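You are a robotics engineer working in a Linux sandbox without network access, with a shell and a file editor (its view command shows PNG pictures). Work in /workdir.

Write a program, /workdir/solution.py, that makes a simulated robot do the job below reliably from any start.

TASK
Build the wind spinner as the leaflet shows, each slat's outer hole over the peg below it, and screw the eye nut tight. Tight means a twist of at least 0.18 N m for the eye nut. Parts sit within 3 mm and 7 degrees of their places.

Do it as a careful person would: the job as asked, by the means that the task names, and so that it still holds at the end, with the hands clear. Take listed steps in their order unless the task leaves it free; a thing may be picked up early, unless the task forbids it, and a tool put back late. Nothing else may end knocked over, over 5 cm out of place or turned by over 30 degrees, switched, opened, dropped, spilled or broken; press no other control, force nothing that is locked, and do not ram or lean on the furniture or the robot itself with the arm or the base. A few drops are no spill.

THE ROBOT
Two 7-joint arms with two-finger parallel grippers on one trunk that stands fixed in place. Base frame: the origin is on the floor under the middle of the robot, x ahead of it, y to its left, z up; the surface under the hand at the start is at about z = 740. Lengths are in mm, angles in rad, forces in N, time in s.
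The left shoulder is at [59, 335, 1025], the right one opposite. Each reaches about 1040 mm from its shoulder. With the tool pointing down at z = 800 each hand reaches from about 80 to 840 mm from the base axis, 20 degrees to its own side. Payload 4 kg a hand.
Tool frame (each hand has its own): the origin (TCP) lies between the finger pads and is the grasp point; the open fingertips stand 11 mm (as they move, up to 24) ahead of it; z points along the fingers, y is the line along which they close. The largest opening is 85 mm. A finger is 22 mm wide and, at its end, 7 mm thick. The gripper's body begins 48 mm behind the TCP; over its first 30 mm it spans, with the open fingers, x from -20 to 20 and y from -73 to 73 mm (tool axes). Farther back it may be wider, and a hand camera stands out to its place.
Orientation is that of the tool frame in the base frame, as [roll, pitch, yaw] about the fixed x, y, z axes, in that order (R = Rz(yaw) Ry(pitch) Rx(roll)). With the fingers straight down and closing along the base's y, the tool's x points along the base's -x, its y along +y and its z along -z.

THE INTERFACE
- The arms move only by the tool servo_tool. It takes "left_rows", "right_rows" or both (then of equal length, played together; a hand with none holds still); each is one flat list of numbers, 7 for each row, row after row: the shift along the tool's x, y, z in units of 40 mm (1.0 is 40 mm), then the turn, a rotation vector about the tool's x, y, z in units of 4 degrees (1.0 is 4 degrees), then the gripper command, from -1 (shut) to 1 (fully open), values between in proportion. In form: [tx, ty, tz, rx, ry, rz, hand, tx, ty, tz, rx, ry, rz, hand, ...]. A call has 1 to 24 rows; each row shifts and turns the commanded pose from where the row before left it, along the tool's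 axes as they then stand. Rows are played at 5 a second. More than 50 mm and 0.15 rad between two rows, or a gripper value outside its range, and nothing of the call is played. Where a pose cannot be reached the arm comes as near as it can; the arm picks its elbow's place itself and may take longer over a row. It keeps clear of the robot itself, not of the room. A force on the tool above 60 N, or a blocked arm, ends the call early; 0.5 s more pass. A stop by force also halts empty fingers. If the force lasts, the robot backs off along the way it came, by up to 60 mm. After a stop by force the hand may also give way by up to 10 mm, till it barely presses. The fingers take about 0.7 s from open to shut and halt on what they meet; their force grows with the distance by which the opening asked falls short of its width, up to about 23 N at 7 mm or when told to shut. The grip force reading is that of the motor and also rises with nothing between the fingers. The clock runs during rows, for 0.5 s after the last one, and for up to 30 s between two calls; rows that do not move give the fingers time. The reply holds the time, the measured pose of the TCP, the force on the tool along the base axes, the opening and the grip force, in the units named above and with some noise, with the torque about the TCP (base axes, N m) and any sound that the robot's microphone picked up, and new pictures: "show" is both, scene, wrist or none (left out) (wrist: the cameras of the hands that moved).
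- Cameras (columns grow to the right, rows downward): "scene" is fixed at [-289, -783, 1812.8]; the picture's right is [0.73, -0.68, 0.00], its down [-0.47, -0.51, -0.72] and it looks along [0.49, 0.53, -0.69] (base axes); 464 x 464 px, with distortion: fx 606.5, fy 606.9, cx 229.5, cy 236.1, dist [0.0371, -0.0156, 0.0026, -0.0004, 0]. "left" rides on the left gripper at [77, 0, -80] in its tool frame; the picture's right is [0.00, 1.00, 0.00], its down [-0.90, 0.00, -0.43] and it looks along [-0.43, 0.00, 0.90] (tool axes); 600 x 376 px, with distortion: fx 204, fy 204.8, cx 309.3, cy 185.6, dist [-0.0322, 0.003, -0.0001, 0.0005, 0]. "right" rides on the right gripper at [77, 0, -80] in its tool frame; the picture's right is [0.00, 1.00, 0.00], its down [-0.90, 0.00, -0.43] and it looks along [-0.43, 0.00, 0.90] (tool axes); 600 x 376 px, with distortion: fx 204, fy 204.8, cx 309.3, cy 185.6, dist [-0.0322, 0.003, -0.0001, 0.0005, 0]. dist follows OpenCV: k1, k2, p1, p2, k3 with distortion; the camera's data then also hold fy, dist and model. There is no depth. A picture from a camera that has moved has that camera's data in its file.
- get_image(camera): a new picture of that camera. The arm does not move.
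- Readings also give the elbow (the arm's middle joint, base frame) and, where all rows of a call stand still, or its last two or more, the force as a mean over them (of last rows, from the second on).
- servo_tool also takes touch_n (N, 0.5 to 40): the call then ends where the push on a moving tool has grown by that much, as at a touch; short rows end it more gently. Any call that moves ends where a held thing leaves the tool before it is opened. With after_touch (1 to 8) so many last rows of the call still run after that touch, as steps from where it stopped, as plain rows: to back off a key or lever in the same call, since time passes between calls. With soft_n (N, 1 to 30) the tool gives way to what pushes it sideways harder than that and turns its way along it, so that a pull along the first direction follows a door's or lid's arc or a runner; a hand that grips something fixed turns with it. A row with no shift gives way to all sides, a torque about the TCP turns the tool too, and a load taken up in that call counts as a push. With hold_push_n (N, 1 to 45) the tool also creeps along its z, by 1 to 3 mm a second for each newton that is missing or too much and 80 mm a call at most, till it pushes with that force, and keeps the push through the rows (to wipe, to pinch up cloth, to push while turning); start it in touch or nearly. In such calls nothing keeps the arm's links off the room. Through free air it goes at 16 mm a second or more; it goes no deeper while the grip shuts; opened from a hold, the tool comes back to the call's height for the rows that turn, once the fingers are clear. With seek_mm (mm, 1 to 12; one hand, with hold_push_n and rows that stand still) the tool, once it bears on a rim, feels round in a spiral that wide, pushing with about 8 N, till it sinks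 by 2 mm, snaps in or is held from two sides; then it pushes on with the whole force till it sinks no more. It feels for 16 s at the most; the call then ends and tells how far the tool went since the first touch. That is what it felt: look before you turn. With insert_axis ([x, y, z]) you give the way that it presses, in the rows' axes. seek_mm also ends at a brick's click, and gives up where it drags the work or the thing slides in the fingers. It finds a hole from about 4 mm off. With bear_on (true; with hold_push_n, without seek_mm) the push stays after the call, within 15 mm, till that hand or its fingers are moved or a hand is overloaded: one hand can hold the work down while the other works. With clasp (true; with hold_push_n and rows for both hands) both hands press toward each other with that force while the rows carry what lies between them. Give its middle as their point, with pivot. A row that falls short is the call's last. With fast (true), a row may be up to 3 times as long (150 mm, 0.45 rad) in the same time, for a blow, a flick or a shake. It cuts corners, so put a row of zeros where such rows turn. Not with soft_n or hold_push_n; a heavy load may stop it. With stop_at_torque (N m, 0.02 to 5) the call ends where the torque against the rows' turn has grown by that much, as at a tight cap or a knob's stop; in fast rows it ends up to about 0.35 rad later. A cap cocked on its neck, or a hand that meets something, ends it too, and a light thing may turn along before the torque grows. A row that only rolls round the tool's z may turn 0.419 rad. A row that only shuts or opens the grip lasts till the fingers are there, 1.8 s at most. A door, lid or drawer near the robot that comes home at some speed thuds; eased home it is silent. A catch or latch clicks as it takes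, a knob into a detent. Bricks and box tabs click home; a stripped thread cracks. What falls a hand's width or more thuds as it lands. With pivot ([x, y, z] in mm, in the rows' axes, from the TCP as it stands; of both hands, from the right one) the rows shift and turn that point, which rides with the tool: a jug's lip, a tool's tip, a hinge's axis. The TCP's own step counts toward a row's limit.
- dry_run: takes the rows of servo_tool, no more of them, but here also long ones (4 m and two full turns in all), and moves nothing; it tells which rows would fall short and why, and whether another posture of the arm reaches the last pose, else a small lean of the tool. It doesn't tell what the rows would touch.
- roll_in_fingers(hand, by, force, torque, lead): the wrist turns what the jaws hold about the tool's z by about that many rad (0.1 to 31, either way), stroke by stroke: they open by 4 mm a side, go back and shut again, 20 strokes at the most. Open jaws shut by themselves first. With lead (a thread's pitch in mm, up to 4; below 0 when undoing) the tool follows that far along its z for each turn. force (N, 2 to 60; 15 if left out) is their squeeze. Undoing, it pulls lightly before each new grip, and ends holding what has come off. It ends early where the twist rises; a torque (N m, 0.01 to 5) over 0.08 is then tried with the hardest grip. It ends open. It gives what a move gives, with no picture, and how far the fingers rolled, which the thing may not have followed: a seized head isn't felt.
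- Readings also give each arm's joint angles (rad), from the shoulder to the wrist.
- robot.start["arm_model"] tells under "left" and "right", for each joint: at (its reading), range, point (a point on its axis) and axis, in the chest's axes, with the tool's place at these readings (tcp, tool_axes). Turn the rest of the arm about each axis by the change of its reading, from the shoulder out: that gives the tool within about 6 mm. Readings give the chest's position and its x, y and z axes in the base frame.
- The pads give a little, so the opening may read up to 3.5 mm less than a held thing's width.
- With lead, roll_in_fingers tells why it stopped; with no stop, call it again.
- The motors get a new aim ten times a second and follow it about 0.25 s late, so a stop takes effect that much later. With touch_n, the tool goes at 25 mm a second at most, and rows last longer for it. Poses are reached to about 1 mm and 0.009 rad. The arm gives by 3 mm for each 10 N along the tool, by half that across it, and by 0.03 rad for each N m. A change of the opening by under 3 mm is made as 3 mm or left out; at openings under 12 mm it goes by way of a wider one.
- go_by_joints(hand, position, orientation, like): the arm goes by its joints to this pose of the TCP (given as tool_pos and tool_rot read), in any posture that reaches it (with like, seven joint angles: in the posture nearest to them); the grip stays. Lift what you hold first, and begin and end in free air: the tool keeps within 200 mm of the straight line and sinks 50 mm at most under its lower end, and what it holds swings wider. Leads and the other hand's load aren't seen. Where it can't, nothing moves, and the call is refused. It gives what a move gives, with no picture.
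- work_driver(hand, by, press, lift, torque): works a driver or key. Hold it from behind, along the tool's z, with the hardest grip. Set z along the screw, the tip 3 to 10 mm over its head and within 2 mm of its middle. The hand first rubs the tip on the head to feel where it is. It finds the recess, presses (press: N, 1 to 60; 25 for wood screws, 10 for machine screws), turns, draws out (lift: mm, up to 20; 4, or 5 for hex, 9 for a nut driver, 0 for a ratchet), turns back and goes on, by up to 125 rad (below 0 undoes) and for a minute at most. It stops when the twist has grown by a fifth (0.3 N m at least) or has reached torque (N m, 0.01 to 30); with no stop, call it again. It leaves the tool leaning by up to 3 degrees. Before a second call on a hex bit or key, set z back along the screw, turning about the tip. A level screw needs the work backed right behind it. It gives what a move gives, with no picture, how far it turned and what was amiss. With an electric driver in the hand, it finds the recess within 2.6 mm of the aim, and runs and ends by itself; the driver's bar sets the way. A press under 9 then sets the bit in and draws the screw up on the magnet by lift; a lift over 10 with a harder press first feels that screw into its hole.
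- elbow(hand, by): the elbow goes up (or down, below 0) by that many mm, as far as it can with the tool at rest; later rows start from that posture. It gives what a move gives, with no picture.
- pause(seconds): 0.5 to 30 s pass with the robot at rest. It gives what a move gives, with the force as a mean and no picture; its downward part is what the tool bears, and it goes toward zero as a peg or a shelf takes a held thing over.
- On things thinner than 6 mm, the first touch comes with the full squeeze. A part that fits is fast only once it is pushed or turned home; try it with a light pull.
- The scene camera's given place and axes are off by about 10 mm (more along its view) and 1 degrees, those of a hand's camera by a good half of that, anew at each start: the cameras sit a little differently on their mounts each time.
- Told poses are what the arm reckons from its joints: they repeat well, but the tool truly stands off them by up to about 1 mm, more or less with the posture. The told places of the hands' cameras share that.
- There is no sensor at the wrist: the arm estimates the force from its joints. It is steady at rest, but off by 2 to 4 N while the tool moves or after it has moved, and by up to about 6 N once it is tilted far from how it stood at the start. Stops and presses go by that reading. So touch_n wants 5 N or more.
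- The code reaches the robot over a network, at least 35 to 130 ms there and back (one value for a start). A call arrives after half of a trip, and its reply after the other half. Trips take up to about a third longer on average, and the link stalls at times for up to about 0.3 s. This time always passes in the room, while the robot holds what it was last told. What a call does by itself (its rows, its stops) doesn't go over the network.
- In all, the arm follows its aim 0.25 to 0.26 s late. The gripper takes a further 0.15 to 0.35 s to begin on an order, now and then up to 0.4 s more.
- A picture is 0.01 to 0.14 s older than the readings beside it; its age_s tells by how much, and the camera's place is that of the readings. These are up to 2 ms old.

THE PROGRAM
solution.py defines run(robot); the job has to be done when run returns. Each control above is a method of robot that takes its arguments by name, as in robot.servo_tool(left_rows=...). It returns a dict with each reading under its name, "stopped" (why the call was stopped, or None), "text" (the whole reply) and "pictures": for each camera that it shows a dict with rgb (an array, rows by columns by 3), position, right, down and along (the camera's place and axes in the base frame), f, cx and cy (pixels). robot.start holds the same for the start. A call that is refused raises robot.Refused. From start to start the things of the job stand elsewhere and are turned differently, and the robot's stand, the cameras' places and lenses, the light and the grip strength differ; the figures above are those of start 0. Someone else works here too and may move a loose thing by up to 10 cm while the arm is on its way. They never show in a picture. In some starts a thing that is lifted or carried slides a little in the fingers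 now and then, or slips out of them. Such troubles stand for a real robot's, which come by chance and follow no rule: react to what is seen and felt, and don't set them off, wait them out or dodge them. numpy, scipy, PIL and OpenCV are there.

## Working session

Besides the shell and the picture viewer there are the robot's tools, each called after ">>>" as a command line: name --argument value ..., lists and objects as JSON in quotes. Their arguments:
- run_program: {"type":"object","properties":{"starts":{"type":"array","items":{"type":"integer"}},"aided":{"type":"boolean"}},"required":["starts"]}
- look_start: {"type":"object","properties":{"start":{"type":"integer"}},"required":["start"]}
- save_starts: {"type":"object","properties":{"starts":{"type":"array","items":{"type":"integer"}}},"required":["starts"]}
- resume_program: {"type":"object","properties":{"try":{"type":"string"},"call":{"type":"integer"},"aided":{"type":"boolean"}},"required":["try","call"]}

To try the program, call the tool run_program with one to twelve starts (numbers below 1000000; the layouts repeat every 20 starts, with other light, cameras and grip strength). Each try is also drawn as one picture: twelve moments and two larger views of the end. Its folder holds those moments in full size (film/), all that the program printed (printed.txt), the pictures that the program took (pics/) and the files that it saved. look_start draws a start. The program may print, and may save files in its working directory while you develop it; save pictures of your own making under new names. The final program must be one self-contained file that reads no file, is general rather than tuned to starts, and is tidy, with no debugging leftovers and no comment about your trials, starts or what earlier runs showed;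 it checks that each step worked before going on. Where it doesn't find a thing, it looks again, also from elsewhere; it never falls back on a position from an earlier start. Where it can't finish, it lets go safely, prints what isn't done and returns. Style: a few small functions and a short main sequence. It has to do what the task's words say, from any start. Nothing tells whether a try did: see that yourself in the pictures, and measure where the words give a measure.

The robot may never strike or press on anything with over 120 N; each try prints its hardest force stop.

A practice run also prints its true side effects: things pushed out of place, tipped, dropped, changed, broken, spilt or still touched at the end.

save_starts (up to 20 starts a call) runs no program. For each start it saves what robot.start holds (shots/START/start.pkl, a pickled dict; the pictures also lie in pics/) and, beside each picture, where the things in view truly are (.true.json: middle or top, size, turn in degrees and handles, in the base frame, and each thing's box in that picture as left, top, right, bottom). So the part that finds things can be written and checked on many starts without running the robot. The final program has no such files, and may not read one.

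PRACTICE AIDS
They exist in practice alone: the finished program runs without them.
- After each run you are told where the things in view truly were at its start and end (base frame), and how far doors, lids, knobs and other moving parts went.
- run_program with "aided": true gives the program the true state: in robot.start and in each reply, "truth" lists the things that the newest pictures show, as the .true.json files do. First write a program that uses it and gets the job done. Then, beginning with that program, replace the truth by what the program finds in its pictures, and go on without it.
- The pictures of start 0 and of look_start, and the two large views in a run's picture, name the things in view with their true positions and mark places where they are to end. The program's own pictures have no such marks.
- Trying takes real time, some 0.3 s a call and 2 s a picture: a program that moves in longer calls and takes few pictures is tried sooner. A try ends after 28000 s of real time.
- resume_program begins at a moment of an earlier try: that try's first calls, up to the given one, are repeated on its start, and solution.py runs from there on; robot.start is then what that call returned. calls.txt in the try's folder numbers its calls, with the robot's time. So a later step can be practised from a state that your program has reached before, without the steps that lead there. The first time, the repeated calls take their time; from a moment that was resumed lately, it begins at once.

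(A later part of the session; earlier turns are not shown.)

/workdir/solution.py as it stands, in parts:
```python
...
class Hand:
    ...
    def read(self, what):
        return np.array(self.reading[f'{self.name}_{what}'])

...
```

```bash
cd /workdir && cat src/a_geom.py src/b_parts.py
```

```text
"""Builds the wind spinner: ten slats and a bead threaded on the rod, then the eye nut screwed tight.

Lengths are in mm, angles in degrees, poses are 4 x 4 matrices in the base frame.
"""
import collections
import contextlib
import functools
import itertools

import cv2
import numpy as np
from scipy.spatial.transform import Rotation

inv, norm = np.linalg.inv, np.linalg.norm


# ---------------------------------------------------------------- geometry

def pose(place=(0, 0, 0), axes=np.eye(3)):
    T = np.eye(4)
    T[:3, :3], T[:3, 3] = axes, place
    return T


def shift(x=0, y=0, z=0):
    return pose((x, y, z))


def raised(T, height):
    return shift(z=height) @ T


def rotation(vector):
    return cv2.Rodrigues(np.array(vector, float))[0]


def turn(axes, *angles):
    """Turns about the moving axes, one after the other."""
    turns = [rotation(np.eye(3)['xyz'.index(axis)] * np.radians(angle)) for axis, angle in zip(axes, angles)]
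    return pose(axes=functools.reduce(np.matmul, turns))


def apply(T, points):
    return np.asarray(points, float) @ T[:3, :3].T + T[:3, 3]


def unit(v):
    return v / (norm(v, axis=-1, keepdims=True) + 1e-12)


def wrap(angle):
    return (angle + 180) % 360 - 180


def heading(v):
    return np.degrees(np.arctan2(v[1], v[0]))


def tilt(T):
    return np.degrees(np.arccos(np.clip(T[2, 2], -1, 1)))


def level(T):
    """The same place and heading, standing upright."""
    return pose(T[:3, 3]) @ turn('z', heading(T[:, 0]))


def offset(A, B):
    """Shift and rotation vector (rad) that take pose A to pose B, along the base axes."""
    return np.r_[B[:3, 3] - A[:3, 3], Rotation.from_matrix(B[:3, :3] @ A[:3, :3].T).as_rotvec()]


def moved(T, step):
    return pose(T[:3, 3] + step[:3], rotation(step[3:]) @ T[:3, :3])


def between(A, B, count):
    return [moved(A, step) for step in np.linspace(0, offset(A, B), count)]


def tool(yaw=0, lean=0):
    """Fingers down. At yaw 0 the hand's camera looks toward +x; lean swings the fingertips that way."""
    return turn('zy', yaw, 180 - lean)


def pointing_down(T):
    return moved(T, np.r_[0, 0, 0, Rotation.align_vectors([0, 0, -1], T[:3, 2])[0].as_rotvec()])


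def grid(xs, ys, zs):
    return np.stack(np.meshgrid(xs, ys, zs, indexing='ij'), -1).reshape(-1, 3)


def box(low, high, T=np.eye(4)):
    """A solid box as (pose of its middle, half sizes)."""
    low, high = np.array(low, float), np.array(high, float)
    return T @ pose((low + high) / 2), (high - low) / 2


def disc_boxes(radius, height, T):
    corner = np.array([0.98, 0.39, 0]) * radius
    return [box(-corner, corner + [0, 0, height], T @ turn('z', angle)) for angle in (0, 45, 90, 135)]


def grown(boxes, margin):
    return [(T, half + margin) for T, half in boxes]


def clearance(boxes, others):
    """The least gap between two sets of boxes along a separating axis, up to 40; not above zero where they overlap."""
    (A, a), (B, b) = (map(np.array, zip(*group)) for group in (boxes, others))
    u, v, apart = A[:, :3, :3].swapaxes(1, 2), B[:, :3, :3].swapaxes(1, 2), B[:, :3, 3] - A[:, None, :3, 3]
    i, j = np.nonzero((abs(apart) - a[:, None] @ abs(u) - (b[:, None] @ abs(v))[:, 0]).max(2) < 40)
    u, v = u[i], v[j]
    axes = np.hstack([u, v, unit(np.cross(u[:, :, None], v[:, None])).reshape(-1, 9, 3)]).swapaxes(1, 2)
    gaps = abs(apart[i, j, None] @ axes) - a[i, None] @ abs(u @ axes) - b[j, None] @ abs(v @ axes)
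    return gaps.max((1, 2)).min(initial=40)


def hidden(points, eye, boxes):
    """Which of the points lie behind one of the boxes as seen from the eye."""
    blocked = np.zeros(len(points), bool)
    for T, half in boxes:
        start, ray = (eye - T[:3, 3]) @ T[:3, :3], T[:3, :3].T @ (points - eye).T + 1e-9
        a, b = (-half - start)[:, None] / ray, (half - start)[:, None] / ray
        enter, leave = np.minimum(a, b).max(0), np.maximum(a, b).min(0)
        blocked |= (enter < leave) & (enter < 0.985) & (leave > 0)
    return blocked


def tip_reach(opening):
    """How far the fingertips stand ahead of the TCP."""
    return np.sqrt(57.15 ** 2 - (opening / 2 - 5) ** 2) - 32.1


@functools.cache
def finger_boxes(opening):
    tip, w = tip_reach(opening), opening / 2
    steps = [(11, w, w + 7.2, tip - 7, tip), (11, w, w + 14.5, tip - 39, tip - 7),
             (17, w - 4, w + 34, tip - 55, tip - 39), (20, 12, max(62, w + 37), -90, tip - 55)]
    return [box((-x, min(s * a, s * b), z0), (x, max(s * a, s * b), z1))
            for x, a, b, z0, z1 in steps for s in (1, -1)]


PALM = box((-23, -43, -90), (23, 43, -46))
WRIST = [box((-43, -43, -140), (43, 43, -82)), box((-50, -50, -360), (50, 50, -137))]
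FITTINGS = [box((-56, -18, -118), (-30, 18, -79)), box((58, -19, -120), (102, 19, -77)),
            box((30, -51, -170), (88, 51, -134))]       # what stands out from the wrist, such as the camera


def hand_boxes(T, opening):
    return [(T @ middle, half) for middle, half in [*finger_boxes(opening), PALM, *WRIST, *FITTINGS]]


Grasp = collections.namedtuple('Grasp', 'pose width')       # the tool's pose in the part's frame


def pinch(T, width, lean=0):
    """A grasp along the y of T with the fingertips down to its origin."""
    return Grasp(T @ shift(z=11 * abs(np.sin(np.radians(lean)))) @ tool(0, lean) @ shift(z=-tip_reach(width)), width)


# ---------------------------------------------------------------- the parts' shapes

ORDER = ['blue', 'green', 'yellow', 'orange', 'red', 'red', 'orange', 'yellow', 'green', 'blue', 'bead']
LENGTH = {'blue': 80, 'green': 105, 'yellow': 130, 'orange': 155, 'red': 180}
WIDTH, THICK = 28, 13               # of every slat
ARM, PEG_TURN, PEG_HIGH = 24, 200, 8    # outer hole and peg lie this far from the rod, and this far apart
FOOT_HIGH, ROD_HIGH, BEAD_HIGH = 22, 179, 18
RING_HIGH, RING_RADIUS, RING_TUBE = 27.5, 13.3, 3.2     # of the eye nut
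THREAD, PITCH = 6, 1                # the nut goes down this far from where it first takes, and this far in a turn
TABLE_Z, BOARD_SIZE = 740, (800, 320, 15)

# hue and its tolerance, range of saturation, range of brightness; the grey board counts as neutral and 1
COLOURS = {'red': (2, 9, 0.42, 2, 0.15, 9), 'orange': (21, 8, 0.57, 2, 0.15, 9), 'yellow': (48, 9, 0.48, 2, 0.15, 9),
           'green': (132, 35, 0.25, 2, 0.15, 9), 'blue': (218, 18, 0.33, 2, 0.15, 9),
           'nut': (43, 10, 0.46, 2, 0.15, 9), 'glint': (52, 13, 0.12, 2, 1.9, 9),
           'bead': (32, 9, 0.22, 0.6, 0.4, 9), 'peg': (32, 14, 0.2, 0.58, 0.5, 9),
           'board': (0, 200, -1, 0.2, 0.6, 1.5), 'foot': (0, 200, -1, 0.28, -1, 0.78)}
BRIGHTEST_RED = 2.4     # of the warm colours, on the same scale


def edge_line(a, b, out, outline, spacing=4):
    """Samples of an edge, one per row: place, direction, outward side, whether it is outline."""
    a, b = np.array(a, float), np.array(b, float)
    count = int(np.clip(norm(b - a) / spacing, 3, 30))
    samples = np.full((count, 10), [*a, *unit(b - a), *out, outline])
    samples[:, :3] += np.arange(1, count + 1)[:, None] / (count + 1) * (b - a)
    return samples


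def edge_arc(middle, radius, count, outline=False, start=0.0, span=2 * np.pi):
    a = start + (np.arange(count) + 0.5) / count * span
    out = np.c_[np.cos(a), np.sin(a), 0 * a]
    return np.c_[middle + radius * out, -np.sin(a), np.cos(a), 0 * a, out, np.full(count, outline)]


def box_edges(eye, low, high):
    """The edges that show. The far edge of a side seen at a grazing angle counts as outline only."""
    bounds, found = np.array([low, high], float), []
    for i, j, si, sj in itertools.product(range(3), range(3), (0, 1), (0, 1)):
        if i < j:
            ends = bounds.copy()
            ends[:, i], ends[:, j] = bounds[si, i], bounds[sj, j]
            out = np.zeros(3)
            out[i], out[j] = 2 * si - 1, 2 * sj - 1
            facing = (out * unit(eye - ends.mean(0)))[[i, j]]
            if facing.max() > 0:
                outline = facing.min() <= 0
                edge = edge_line(*ends, out, outline)
                narrow = facing[np.argmin((bounds[1] - bounds[0])[[j, i]])]
                found.append(np.c_[edge, np.full(len(edge), not (0 < narrow < 0.3 and outline))])
    return np.vstack(found)


def cylinder_edges(eye, radius, low, high, count):
    near = np.arctan2(eye[1], eye[0])
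    half = np.arccos(min(radius / norm(eye[:2]), 1))
    found = []
    for a in (near - half, near + half):
        out = np.array([np.cos(a), np.sin(a), 0])
        found.append(edge_line(radius * out + [0, 0, low], radius * out + [0, 0, high], out, True, 2.5))
    for z, face_shows, way in ((low, eye[2] < low, -1), (high, eye[2] > high, 1)):
        found.append(edge_arc([0, 0, z], radius, count, not face_shows, near - half, 2 * half))
        if face_shows:
            found.append(edge_arc([0, 0, z], radius, count, True, near + half, 2 * np.pi - 2 * half))
        else:
            found[-1][:, 6:9] = [0, 0, way]
    return np.vstack(found)


def sharp(*edges):
    """Marks edge samples as fit for exact measuring."""
    edges = np.vstack(edges)
    return np.c_[edges, np.ones(len(edges))]


class Part:
    """A thing of known shape. The origin is the middle of its underside."""
    low = high = None
    length = 30

    def __init__(self, name, T):
        self.name, self.T = name, T
        self.views = []     # that show it where it lies
        self.score = 0      # how well they agree with its pose

    def boxes(self):
        return [box(self.low, self.high, self.T)]

    def at(self, T):
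        return type(self)(self.name, T)

    def edges(self, eye):
        return box_edges(eye, self.low, self.high)


class Board(Part):
    """The grey work board. Its origin is the middle of its top."""
    low, high = np.multiply(BOARD_SIZE, (-0.5, -0.5, -1)), np.multiply(BOARD_SIZE, (0.5, 0.5, 0))


class Slat(Part):
    """Its x points from the middle hole to the outer hole."""
    peg = apply(turn('z', PEG_TURN), [ARM, 0, THICK])

    def __init__(self, name, T):
        super().__init__(name, T)
        self.length = LENGTH[name]
        self.low, self.high = (-self.length / 2, -WIDTH / 2, 0), (self.length / 2, WIDTH / 2, THICK)

    def boxes(self):
        return super().boxes() + [box(self.peg - [3, 3, 0], self.peg + [3, 3, PEG_HIGH], self.T)]

    def proper_grasps(self):
        """By the sides at the middle hole, leaning so that the rod passes the hand."""
        return [pinch(turn('z', end) @ shift(-2, 0, 1.5), WIDTH, lean) for end in (0, 180) for lean in (35, 25, 0)]

    def other_grasps(self):
        """By the sides or faces anywhere along it, by the peg, or by the ends."""
        places = [along for along in (0, 20, -20, 45, -45, 70, -70) if abs(along) < self.length / 2 - 15]
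        ways = [(0, -4, 0), (0, -4, 30), (0, -4, -30), (0, -1, 0), (0, 1, 0), (0, 3, 0), (12, -1, 0), (-12, -1, 0)]
        middle, grasps = shift(z=THICK / 2), []
        for side, end, along, (roll, z, lean) in itertools.product(range(0, 360, 90), (0, 180), places, ways):
            T = middle @ turn('xz', side + roll, end) @ shift(along, 0, z)
            grasps.append(pinch(T, THICK if side % 180 else WIDTH, lean))
        for yaw, (x, z, lean) in itertools.product(range(0, 360, 90), ((0, 1.5, 0), (0, 3, 0), (5, 1, 25))):
            grasps.append(pinch(pose(self.peg) @ turn('z', yaw) @ shift(x, 0, z), 6, lean))
        for roll, yaw in itertools.product(range(0, 360, 20), (90, -90)) if self.length < 85 else ():
            grasps.append(pinch(middle @ turn('xz', roll, yaw) @ shift(z=-4), self.length))
        return grasps

    def edges(self, eye):
        z = THICK - 0.5 if eye[2] > THICK / 2 else 0.5
        holes = [edge_arc([x, 0, z], 3.35, 10) for x in (0, ARM)]
        edges = box_edges(eye, self.low, self.high)
        return np.vstack([edges, sharp(*holes)]) if abs(unit(eye)[2]) > 0.25 else edges


class Foot(Part):
    """The rod's foot. Its x points to the peg."""

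    def boxes(self):
        return disc_boxes(40, FOOT_HIGH - 2, self.T)

    def edges(self, eye):
        return sharp(cylinder_edges(eye, 40, 0, 18, 24), edge_arc([ARM, 0, FOOT_HIGH + PEG_HIGH - 1], 2.7, 10))


class Rod(Part):
    """The rod by itself, with the foot's origin."""
    low, high = (-3, -3, 0), (3, 3, ROD_HIGH)

    def edges(self, eye):
        edges = cylinder_edges(eye, 3, ROD_HIGH - 75, ROD_HIGH - 2, 1)
        return sharp(edges[edges[:, 5] > 0.5])


class Bead(Part):
    def boxes(self):
        return disc_boxes(15, BEAD_HIGH, self.T)

    def proper_grasps(self):
        return [pinch(turn('z', yaw) @ shift(z=2.5), 30) for yaw in range(0, 360, 45)]

    def other_grasps(self):
        ways = [(turn('zy', yaw, side) @ shift(z=-6), lean) for yaw in range(0, 360, 30)
                for side, lean in ((0, 0), (0, 30), (0, -30), (90, 0), (-90, 0))]
        return [pinch(shift(z=BEAD_HIGH / 2) @ T, 30, lean) for T, lean in ways]

    def edges(self, eye):
        side = cylinder_edges(eye, 14.9, 4, 14, 14)
        top = edge_arc([0, 0, BEAD_HIGH], 11, 28, True)
        rim = side[(side[:, 9] > 0) & ((side[:, 2] < 13.9) | (abs(unit(eye)[2]) > 0.75))]
        far = top[(top[:, :2] @ unit(eye[:2]) < -5) & (abs(unit(eye)[2]) < 0.65)]
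        return sharp(rim, far, edge_arc([0, 0, BEAD_HIGH - 1 if eye[2] > 9 else 1], 3.3, 12))


class Nut(Part):
    """Its z is the thread's axis, toward the ring; the ring lies in the x-z plane."""

    def boxes(self):
        ring = [box((-16, -3, 18), (16, 3, 44), self.T), box((-11, -3, 13), (11, 3, 18), self.T)]
        return disc_boxes(11.8, 13, self.T) + ring

    def proper_grasps(self):
        return [pinch(turn('z', yaw) @ shift(z=15), 2 * RING_TUBE) for yaw in (0, 180)]

    def other_grasps(self):
        """By the ring's faces from above, or by the body from the side."""
        grasps = [pinch(turn('z', yaw) @ shift(z=23), 2 * RING_TUBE, lean) for yaw in (0, 180) for lean in (0, 25, -25)]
        slants = (75, 1.5), (90, 3), (110, 1), (130, -3)
        for side, yaw, (slant, z) in itertools.product(range(0, 360, 15), (0, 180), slants):
            grasps.append(pinch(shift(z=z) @ turn('zyz', side, slant, yaw) @ shift(z=-8), 23.5))
        return grasps

    @staticmethod
    def contains(points):
        x, y, z = np.moveaxis(points, -1, 0)
        body = (np.hypot(x, y) < 11.5) & (z > 0) & (z < 13)
        return body | (np.hypot(np.hypot(x, z - RING_HIGH) - RING_RADIUS, y) < RING_TUBE)

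    def edges(self, eye):
        a = np.linspace(-0.8, np.pi + 0.8, 22)
        middle = np.c_[RING_RADIUS * np.cos(a), 0 * a, RING_HIGH + RING_RADIUS * np.sin(a)]
        along = np.c_[-np.sin(a), 0 * a, np.cos(a)]
        out = unit(np.cross(along, eye - middle))
        ring = [np.c_[middle + s * RING_TUBE * out, along, s * out, np.ones(len(a))] for s in (1, -1)]
        edges = np.vstack([cylinder_edges(eye, 11.8, 0, 13, 20), *ring])
        edges = edges[edges[:, 9] > 0]
        beside = edges[:, :3] + edges[:, 6:9]
        sight = beside[:, None] + np.arange(-30, 31, 2.0)[:, None] * unit(beside - eye)[:, None]
        return sharp(edges[~self.contains(sight).any(1)])


def boxes_of(parts):
    return [solid for part in parts for solid in part.boxes()]


def new_part(name, T):
    return {'bead': Bead, 'nut': Nut}.get(name, Slat)(name, T)
```

```bash
cd /workdir && cat src/c_vision.py src/e_find.py
```

```text
# ---------------------------------------------------------------- pictures and model fitting

class View:
    """A picture of a hand's camera."""

    def __init__(self, picture, hand):
        self.hand, self.tool = hand, hand.pose
        self.cover = [(self.tool @ T, half + 1) for T, half in [*finger_boxes(float(hand.read('opening'))), PALM]]
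        axes = Rotation.from_matrix(np.c_[picture['right'], picture['down'], picture['along']])
        self.told = pose(picture['position'], axes.as_matrix())
        self.lens = np.array([[picture['f'], 0, picture['cx']], [0, picture['fy'], picture['cy']], [0, 0, 1]])
        self.dist = np.array(picture['dist'], float)
        self.rgb = picture['rgb'].astype(np.float32)
        self.grey = hand.grey = np.float32(self.board_colour())
        self.rgb /= self.grey
        self.masks = {}     # kept as bytes

    def board_colour(self):
        """How the grey board comes out in this picture."""
        points = self.hand.ground[self.shows(self.hand.ground)]
        colours = self.sample(self.rgb, points).clip(1) if len(points) else np.zeros((0, 3))
        grey = self.hand.grey
        for within in (0.35, 0.15, 0.08):
            near = np.ptp(np.log(colours / grey), axis=1) < within
            grey = np.median(colours[near], 0) if near.sum() > 40 else grey
        return grey

    @property
    def camera(self):
        return self.told @ self.hand.mount

    @property
    def eye(self):
        return self.camera[:3, 3]

    def mask(self, name, leeway=0):
        """How much each pixel looks like the named part, 0 to 1. The leeway widens the limits by that share."""
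        if (name, leeway) not in self.masks:
            hue, within, least, most, darkest, brightest = COLOURS[name]
            r, g, b = cv2.split(cv2.GaussianBlur(self.rgb, (0, 0), 0.6))
            if 15 < hue < 60:       # an overexposed warm colour has lost some of its red, or of its green as well
                burnt_red, burnt_green = (np.clip((c * grey - 205) / 50, 0, 1) for c, grey in zip((r, g), self.grey))
                lost = np.maximum(BRIGHTEST_RED - r, 0) * burnt_red * (1 - 0.6 * burnt_green)
                r = np.clip(b + (g - b) * 60 / hue, r, r + lost)
                least = least * (1 - 0.35 * burnt_green ** 2)
            h, s, v = cv2.split(cv2.cvtColor(cv2.merge([r, g, b]), cv2.COLOR_RGB2HSV))
            margins = [(within * (1 + leeway) - abs(wrap(h - hue))) / 5, (v - darkest) / 0.1, (brightest - v) / 0.3,
                       (s - least * (1 - leeway)) / 0.16, (most * (1 + leeway) - s) / 0.16]
            mask = np.prod([np.clip(margin + 0.5, 0, 1) for margin in margins], 0)
            mask = np.maximum(mask, self.mask('glint')) if name == 'nut' else mask
            self.masks[name, leeway] = np.uint8(255 * mask + 0.5)
        return self.masks[name, leeway] * np.float32(1 / 255)

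    def pixels(self, points):
        local = apply(inv(self.camera), points)
        flat = np.clip(local[..., :2] / np.maximum(local[..., 2:], 1), -2, 2)
        x, y = flat[..., 0], flat[..., 1]
        (k1, k2, p1, p2, k3), r = self.dist, x * x + y * y
        bulge = 1 + r * (k1 + r * (k2 + r * k3))
        bent = np.stack([x * bulge + 2 * p1 * x * y + p2 * (r + 2 * x * x),
                         y * bulge + 2 * p2 * x * y + p1 * (r + 2 * y * y)], -1)
        return bent * self.lens[[0, 1], [0, 1]] + self.lens[:2, 2]

    def shows(self, points, covers=()):
        at = self.pixels(points)
        inside = ((at > 4) & (at < np.array(self.rgb.shape[1::-1]) - 5)).all(1)
        return inside & ~hidden(points, self.eye, [*self.cover, *covers])

    def weights(self, points, covers=()):
        """How well the points show: best from near and from straight above."""
        sight = self.eye - points
        return self.shows(points, covers) * (300 * sight[:, 2] / (sight ** 2).sum(1)) ** 2

    def sample(self, image, points):
        return read_pixels(image, self.pixels(points))


def read_pixels(image, at):
    grid = np.float32(at if at.ndim == 3 else at[None])
    values = cv2.remap(image, grid, None, cv2.INTER_CUBIC, borderMode=cv2.BORDER_REPLICATE)
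    return values if at.ndim == 3 else values[0]


def find_edges(image, at, across, reach):
    """Distance in pixels along 'across' to the nearest strong edge, NaN where there is none.

    In a mask the edge must lead from inside to outside; in a colour picture any change counts.
    """
    steps = np.arange(-reach - 1.5, reach + 1.6, 0.5)
    line = at[:, None] + steps[:, None] * across[:, None]
    profile = sum(read_pixels(image, line + a * across[:, None, ::-1] * [1, -1]) for a in (-0.8, 0, 0.8)) / 3
    change = profile[:, :-3] - profile[:, 3:]
    change, least = (norm(change, axis=2), 0.09) if image.ndim == 3 else (change, 0.12)
    steps = (steps[4:-1] + steps[1:-4]) / 2
    before, here, after = change[:, :-2], change[:, 1:-1], change[:, 2:]
    peaks = here * (here >= after) * (here > before) * (here > least)
    best = np.arange(len(at)), np.argmax(peaks * np.exp(-0.5 * (steps / reach) ** 2), 1)
    bend = np.minimum(before[best] - 2 * here[best] + after[best], -1e-6)
    return np.where(peaks[best] > 0, steps[best[1]] + 0.25 * (before[best] - after[best]) / bend, np.nan)


def measure(part, view, reach, covers=()):
    """Edge samples of the part in the view: their places, pixels per mm of shift, and misses in pixels.

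    A wide search follows the outline of the part's colour, a narrow one all of its edges.
    """
    edges = part.edges(apply(inv(part.T), view.eye))
    by_colour = reach > 3 and part.name in (*ORDER, 'nut')
    edges = edges[edges[:, 9 if by_colour else 10] > 0]
    points = apply(part.T, edges[:, :3])
    shown = view.shows(points, covers)
    if shown.sum() < 10 or norm(points[0] - view.eye) > 620:
        return np.zeros((0, 3)), np.zeros((0, 3)), np.zeros(0)
    edges, points = edges[shown], points[shown]
    at = view.pixels(points)
    slope = np.stack([view.pixels(points + 0.1 * e) - at for e in np.eye(3)], -1) * 10
    along, out = (np.einsum('nij,nj->ni', slope, edges[:, k:k + 3] @ part.T[:3, :3].T) for k in (3, 6))
    across = unit(along[:, ::-1] * [1, -1])
    across *= np.where((across * out).sum(1) < 0, -1, 1)[:, None]
    miss = find_edges(view.mask(part.name) if by_colour else view.rgb, at, across, reach)
    return points, np.einsum('ni,nij->nj', across, slope), miss


# slack for a part that may lie anyhow, level at any height, or flat on a known surface
FREE, LEVEL, FLAT = (20, 20, 20, 20, 20, 20), (20, 20, 20, 0.01, 0.01, 20), (20, 20, 0.01, 0.01, 0.01, 20)

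# how many pixels far a fit looks for edges, round after round
FINE = (3, 2.5, 2, 1.5, 1.5)
NEAR = (6, 4, 4, *FINE)
WIDE = (12, 9, *NEAR)


def fit(parts, views, reaches, slack=FREE, axes=np.eye(3), covers=(), calibrate=False):
    """Moves the parts (and the cameras on their mounts) till the edges in the views agree with them.

    slack says how far (mm, degrees) a part may stray from its present pose along and about the axes.
    """
    hands = list({view.hand.name: view.hand for view in views}.values()) if calibrate else []
    things, frame = len(parts) + len(hands), np.kron(np.eye(2), axes)
    stiff = [frame @ np.diag((np.array(s) * np.repeat([1, np.pi / 180], 3)) ** -2.0) @ frame.T
             for s in [slack] * len(parts) + [(6, 6, 6, 0.8, 0.8, 0.8)] * len(hands)]
    prior = np.einsum('ab,aij->aibj', np.eye(things), stiff).reshape(6 * things, -1)
    homes = [part.T for part in parts]
    for reach in reaches:
        slopes, misses = [np.zeros((0, 6 * things))], [np.zeros(0)]
        for (k, part), view in itertools.product(enumerate(parts), views):
            points, slope, miss = measure(part, view, reach, covers)
            rows = np.zeros((len(points), things, 6))
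            rows[:, k] = np.c_[slope, np.cross(points - part.T[:3, 3], slope)]
            if calibrate:
                own = np.kron(np.eye(2), view.told[:3, :3])
                rows[:, len(parts) + hands.index(view.hand)] = -np.c_[slope, np.cross(points - view.eye, slope)] @ own
            slopes.append(rows[np.isfinite(miss)].reshape(-1, 6 * things))
            misses.append(miss[np.isfinite(miss)])
        strayed = np.concatenate([offset(home, part.T) for home, part in zip(homes, parts)]
                                 + [offset(np.eye(4), hand.mount) for hand in hands])
        step = robust_step(np.vstack(slopes), np.concatenate(misses), prior, strayed, reach).reshape(-1, 6)
        for part, change in zip(parts, step):
            part.T = moved(part.T, change)
        for hand, change in zip(hands, step[len(parts):]):
            hand.mount = moved(hand.mount, change)


def robust_step(slopes, misses, prior, strayed, reach):
    """A least squares step that pays little heed to stray edges."""
    step = np.zeros(len(prior))
    for spread in reach * np.array([0.8, 0.5, 0.3, 0.25]):
        weighted = slopes.T / (1 + ((misses - slopes @ step) / spread) ** 2) / (0.5 * reach) ** 2
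        step = np.linalg.solve(weighted @ slopes + prior, weighted @ misses - prior @ strayed)
    return step


def agreement(part, views, covers=()):
    """The share of the part's edges that the views show just where its pose puts them."""
    miss = np.concatenate([[]] + [measure(part, view, 2, covers)[2] for view in views])
    return float((abs(miss) < 0.8).mean()) if len(miss) else 0.0


def votes(name, points, views, covers=(), doubt=0.05):
    """How far the views agree that the points have the named colour, 0 to 1."""
    weights = [view.weights(points, covers) for view in views]
    return sum(w * view.sample(view.mask(name), points) for w, view in zip(weights, views)) / (sum(weights) + doubt)


def best_views(place, views, count=6):
    return sorted(views, key=lambda view: -view.weights(place[None])[0])[:count]


# ---------------------------------------------------------------- finding the parts

class TopView:
    """What a set of views shows on a level plane."""
    CELL = 4
    XS, YS = np.arange(120, 840, CELL), np.arange(-720, 720, CELL)

    def __init__(self, views, z, covers=()):
        self.views, self.covers, self.points = views, covers, grid(self.XS, self.YS, z)
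        self.shape = len(self.XS), len(self.YS)
        self.pixels = [view.pixels(self.points).reshape(*self.shape, 2) for view in views]
        weights = np.array([view.weights(self.points, covers).reshape(self.shape) for view in views])
        self.weights = weights / (weights.sum(0) + 0.05)
        self.allowed = np.ones(self.shape, bool)

    def within(self, boxes, margin):
        inside = np.zeros(len(self.points), bool)
        for T, half in boxes:
            inside |= (abs((self.points - T[:3, 3]) @ T[:3, :3]) < half + [margin, margin, 30]).all(1)
        return inside.reshape(self.shape)

    def patches(self, name, length, width, headings, least, count=1):
        """The poses of the best patches of that colour: rectangles, or discs if square. They score 1 at most."""
        seen = sum(w * read_pixels(view.mask(name), at) for w, view, at in zip(self.weights, self.views, self.pixels))
        reach = int(np.hypot(length, width) / 2 + 14) // self.CELL
        cells = grid(*[np.arange(-reach, reach + 1) * self.CELL] * 2, 0)
        scores = []
        for angle in headings:
            x, y, _ = abs(apply(turn('z', -angle), cells)).T
            out = np.hypot(x, y) - width / 2 if length == width else np.maximum(x - length / 2, y - width / 2)
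            inside, around = out < 0, (out > 3) & (out < 12)
            kernel = (inside / inside.sum() - around / around.sum()).reshape(2 * reach + 1, -1)
            scores.append((cv2.filter2D(seen * self.allowed, -1, kernel) * self.allowed).ravel())
        angles, scores, found = np.array(headings)[np.argmax(scores, 0)], np.max(scores, 0), []
        while len(found) < count and scores.max() > least:
            cell = scores.argmax()
            found.append(pose(self.points[cell]) @ turn('z', angles[cell]))
            scores[norm(self.points - self.points[cell], axis=1) < max(length / 4, 25) / (1 + (count > 5))] = 0
        return found


def best_fit(guesses, views, covers, reaches=WIDE, slack=FREE, enough=0.85):
    """Fits one guess after the other, and returns the part that agrees best with the views."""
    best, most = None, 0.45
    for part in guesses:
        near = best_views(part.T[:3, 3], views)
        fit([part], near, reaches, slack, covers=covers)
        part.score = agreement(part, near, covers)
        if part.score > most:
            best, most = part, part.score
        if part.score > enough:
            break
    return best


def has_colour(part, views, covers):
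    """Whether the part's colour shows just inside its outline."""
    seen = []
    for view in best_views(part.T[:3, 3], views):
        edges = part.edges(apply(inv(part.T), view.eye))
        points = apply(part.T, (edges[:, :3] - 2 * edges[:, 6:9])[edges[:, 9] > 0])
        seen += [*view.sample(view.mask(part.name, leeway=0.35), points)[view.shows(points, covers)]]
    return bool(seen) and np.mean(seen) > 0.33


def find_held(part, view):
    """Measures a part between the pads, along which it may have slid or swung, though seldom far."""
    slides = [(5, 0, 0), (-5, 0, 0), (0, 5, 0), (0, -5, 0), (0, 0, 8), (0, 0, -8), (10, 0, 0), (-10, 0, 0)]
    best, most = None, 0.4
    for x, z, angle, reaches in [(0, 0, 0, FINE), (0, 0, 0, WIDE), *((*slide, NEAR) for slide in slides)]:
        guess = part.at(view.tool @ shift(x, 0, z) @ turn('y', angle) @ inv(view.tool) @ part.T)
        fit([guess], [view], reaches, (3, 0.5, 3, 1, 5, 1), view.tool[:3, :3])
        score = agreement(guess, [view]) - norm(offset(part.T, guess.T)[:3]) / 50
        if score > most:
            best, most = guess, score + 0.03
        if score > 0.7:
            break
    return best


def orient(slat, views):
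    """Turns the slat's model end for end or face for face, to where the views show the peg and the outer hole."""
    slat.views = views

    def evidence(T):
        total = 0.3 * (tilt(T) < 8) + 0.2 * (tilt(T) < 90)      # a slat seldom lies with its peg down, and never flat
        for view in views:
            eye = apply(inv(T), view.eye)
            face = THICK if eye[2] > THICK / 2 else 0
            spots = apply(T, [[ARM, 0, face], [ARM / 2, 0, face], *(slat.peg + grid((0, 8, -8), 0, 5))])
            weights = view.weights(spots, slat.at(T).boxes()[:1])
            hole, paint, peg, *beside = view.sample(view.rgb, spots).clip(0.01)
            total += weights[0] * abs(unit(eye)[2]) ** 2 * (0.8 - hole.max() / paint.max())
            stands_out = min(*norm(beside - peg, axis=1) / norm(beside, axis=1) / 0.25, 1)
            total += weights[2] * (stands_out * (0.5 + view.sample(view.mask('peg'), spots)[2]) - 0.4)
        return total
    flips = [np.eye(4)] + [shift(z=THICK / 2) @ turn(axis, 180) @ shift(z=-THICK / 2) for axis in 'xyz']
    slat.T = max((slat.T @ flip for flip in flips), key=evidence)


def slat_guesses(name, top, count):
    patches = top.patches(name, LENGTH[name], WIDTH, range(0, 180, 6), 0.25, count)
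    return [Slat(name, T @ shift(z=-THICK / 2)) for T in patches]


def find_slat(name, top):
    """Takes the slat to lie level, unless the views agree better with a tilted one."""
    rolls = [shift(z=THICK / 2 - sink) @ turn('x', roll) @ shift(z=-THICK / 2)
             for roll, sink in ((0, 0), (0, 15), (35, 10), (-35, 10), (90, 0))]
    guesses = [guess.T @ roll for guess in slat_guesses(name, top, 3) for roll in rolls]
    found = [best_fit((Slat(name, T) for T in guesses if slack is FREE or tilt(T) < 1), top.views, top.covers,
                      slack=slack) for slack in (LEVEL, FREE)]
    slat = max(filter(None, found), key=lambda slat: slat.score, default=None)
    if slat:
        orient(slat, best_views(slat.T[:3, 3], top.views))
    return slat


def find_bead(name, top):
    ways = [np.eye(4), shift(z=-15)] + [turn('zx', angle, 90) @ shift(y=6) for angle in range(0, 180, 30)]
    guesses = (Bead(name, T @ way @ shift(z=-BEAD_HIGH / 2))
               for T in top.patches(name, 30, 30, [0], 0.2, 3) for way in ways)
    return best_fit(guesses, top.views, top.covers, NEAR, enough=0.65)


def find_nut(name, top):
    guesses = (nut_near(T[:3, 3], top) for T in top.patches(name, 28, 28, [0], 0.12, 3))
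    return best_fit(guesses, top.views, top.covers, (), enough=0.55)


def nut_near(place, top):
    """Tries the nut's shape in all the ways it can lie against the votes in the space around the place."""
    views, steps = best_views(place, top.views), np.arange(-45, 46, 3)
    space = grid(steps, steps, steps)
    filled = votes('nut', place + space, views, top.covers).reshape([len(steps)] * 3)
    solid, shifts = space[Nut.contains(space / 2)] / 2, space[(abs(space) <= 15).all(1)]
    guesses = []
    for angle, lean in itertools.product(range(0, 360, 20), (0, 107, 132)):
        lying = turn('zx', angle, lean) @ shift(z=-18)
        cells = np.round((apply(lying, solid[::23])[None] + shifts[:, None] + 45) / 3).astype(int).clip(0, 30)
        scores = filled[tuple(np.moveaxis(cells, 2, 0))].mean(1)
        guesses.append(Nut('nut', pose(place + shifts[scores.argmax()]) @ lying))

    def overlap(nut):
        total = 0
        for view in views:
            at = np.unique(view.pixels(apply(nut.T, solid)).round() @ [1, 1j])
            total += (read_pixels(view.mask('nut'), np.c_[at.real, at.imag]) - 0.35).sum() * norm(view.eye - place)
        return total
    guesses = sorted(guesses, key=overlap)[-5:]
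    for nut in guesses:
        fit([nut], views, NEAR, covers=top.covers)
    return max(guesses, key=overlap)


def find_foot(views, board):
    top = TopView(views, board.T[2, 3] + 19)
    top.allowed = top.within(board.boxes(), 0)
    guesses = (Foot('foot', raised(T, -19)) for T in top.patches('foot', 80, 80, [0], 0.1, 30))
    foot = best_fit(guesses, views, (), NEAR, FLAT, enough=0.72)
    if foot:
        views = best_views(foot.T[:3, 3], views)
        around = edge_arc([0, 0, FOOT_HIGH + PEG_HIGH - 2], ARM, 120)[:, :3]
        seen = np.maximum(votes('peg', apply(foot.T, around), views) - 0.2, 0)
        foot.T = foot.T @ turn('z', heading(seen @ around))
        fit([foot], views, FINE, FLAT)
        return foot if seen.any() else None


def find_board(views):
    """Finds the board, and on the way learns from the slats how the cameras sit on their mounts."""
    top = TopView(views, TABLE_Z + BOARD_SIZE[2] + 9)
    slats = []
    for name in ORDER[:-1]:
        top.allowed = ~top.within(boxes_of(slats), 5)
        slats += slat_guesses(name, top, 1)
    fit(slats, views, WIDE, calibrate=True)
    slats = [slat for slat in slats if agreement(slat, views) > 0.6]
    if len(slats) < 5:
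        return None
    for slat in slats:
        orient(slat, best_views(slat.T[:3, 3], views))
    fit(slats, views, FINE[2:], calibrate=True)
    top = TopView(views, np.median([slat.T[2, 3] for slat in slats]))
    for T in top.patches('board', *BOARD_SIZE[:2], np.arange(-105, -74, 1.5), 0.1):
        board = Board('board', T)
        fit([board], views, NEAR, FLAT, covers=grown(boxes_of(slats), 4))
        return board


def lay_flat(part, views, heights, covers):
    """Sets the model flat on one of the surfaces if the views agree with that as well."""
    for z in heights:
        if tilt(part.T) < 12 and abs(part.T[2, 3] - z) < 4:
            flat = part.at(raised(level(part.T), z - part.T[2, 3]))
            fit([flat], views, FINE, FLAT, covers=covers)
            if agreement(flat, views, covers) > agreement(part, views, covers) - 0.15:
                part.T = flat.T
```

```bash
cd /workdir && cat src/[a-y]_*.py > solution.py && python -c "import ast;ast.parse(open('solution.py').read())" && python -m pyflakes solution.py; awk 'length>120' solution.py | wc -l; wc -l solution.py; md5sum solution.py; cp solution.py my/final_a.py; free -m
```

```text
0
1642 solution.py
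a30c081ad915ac32623285a64d647c8c  solution.py
               total        used        free      shared  buff/cache   available
Mem:            3984         381        3555          13         287        3602
Swap:              0           0           0
python3.13: No module named pyflakes
```

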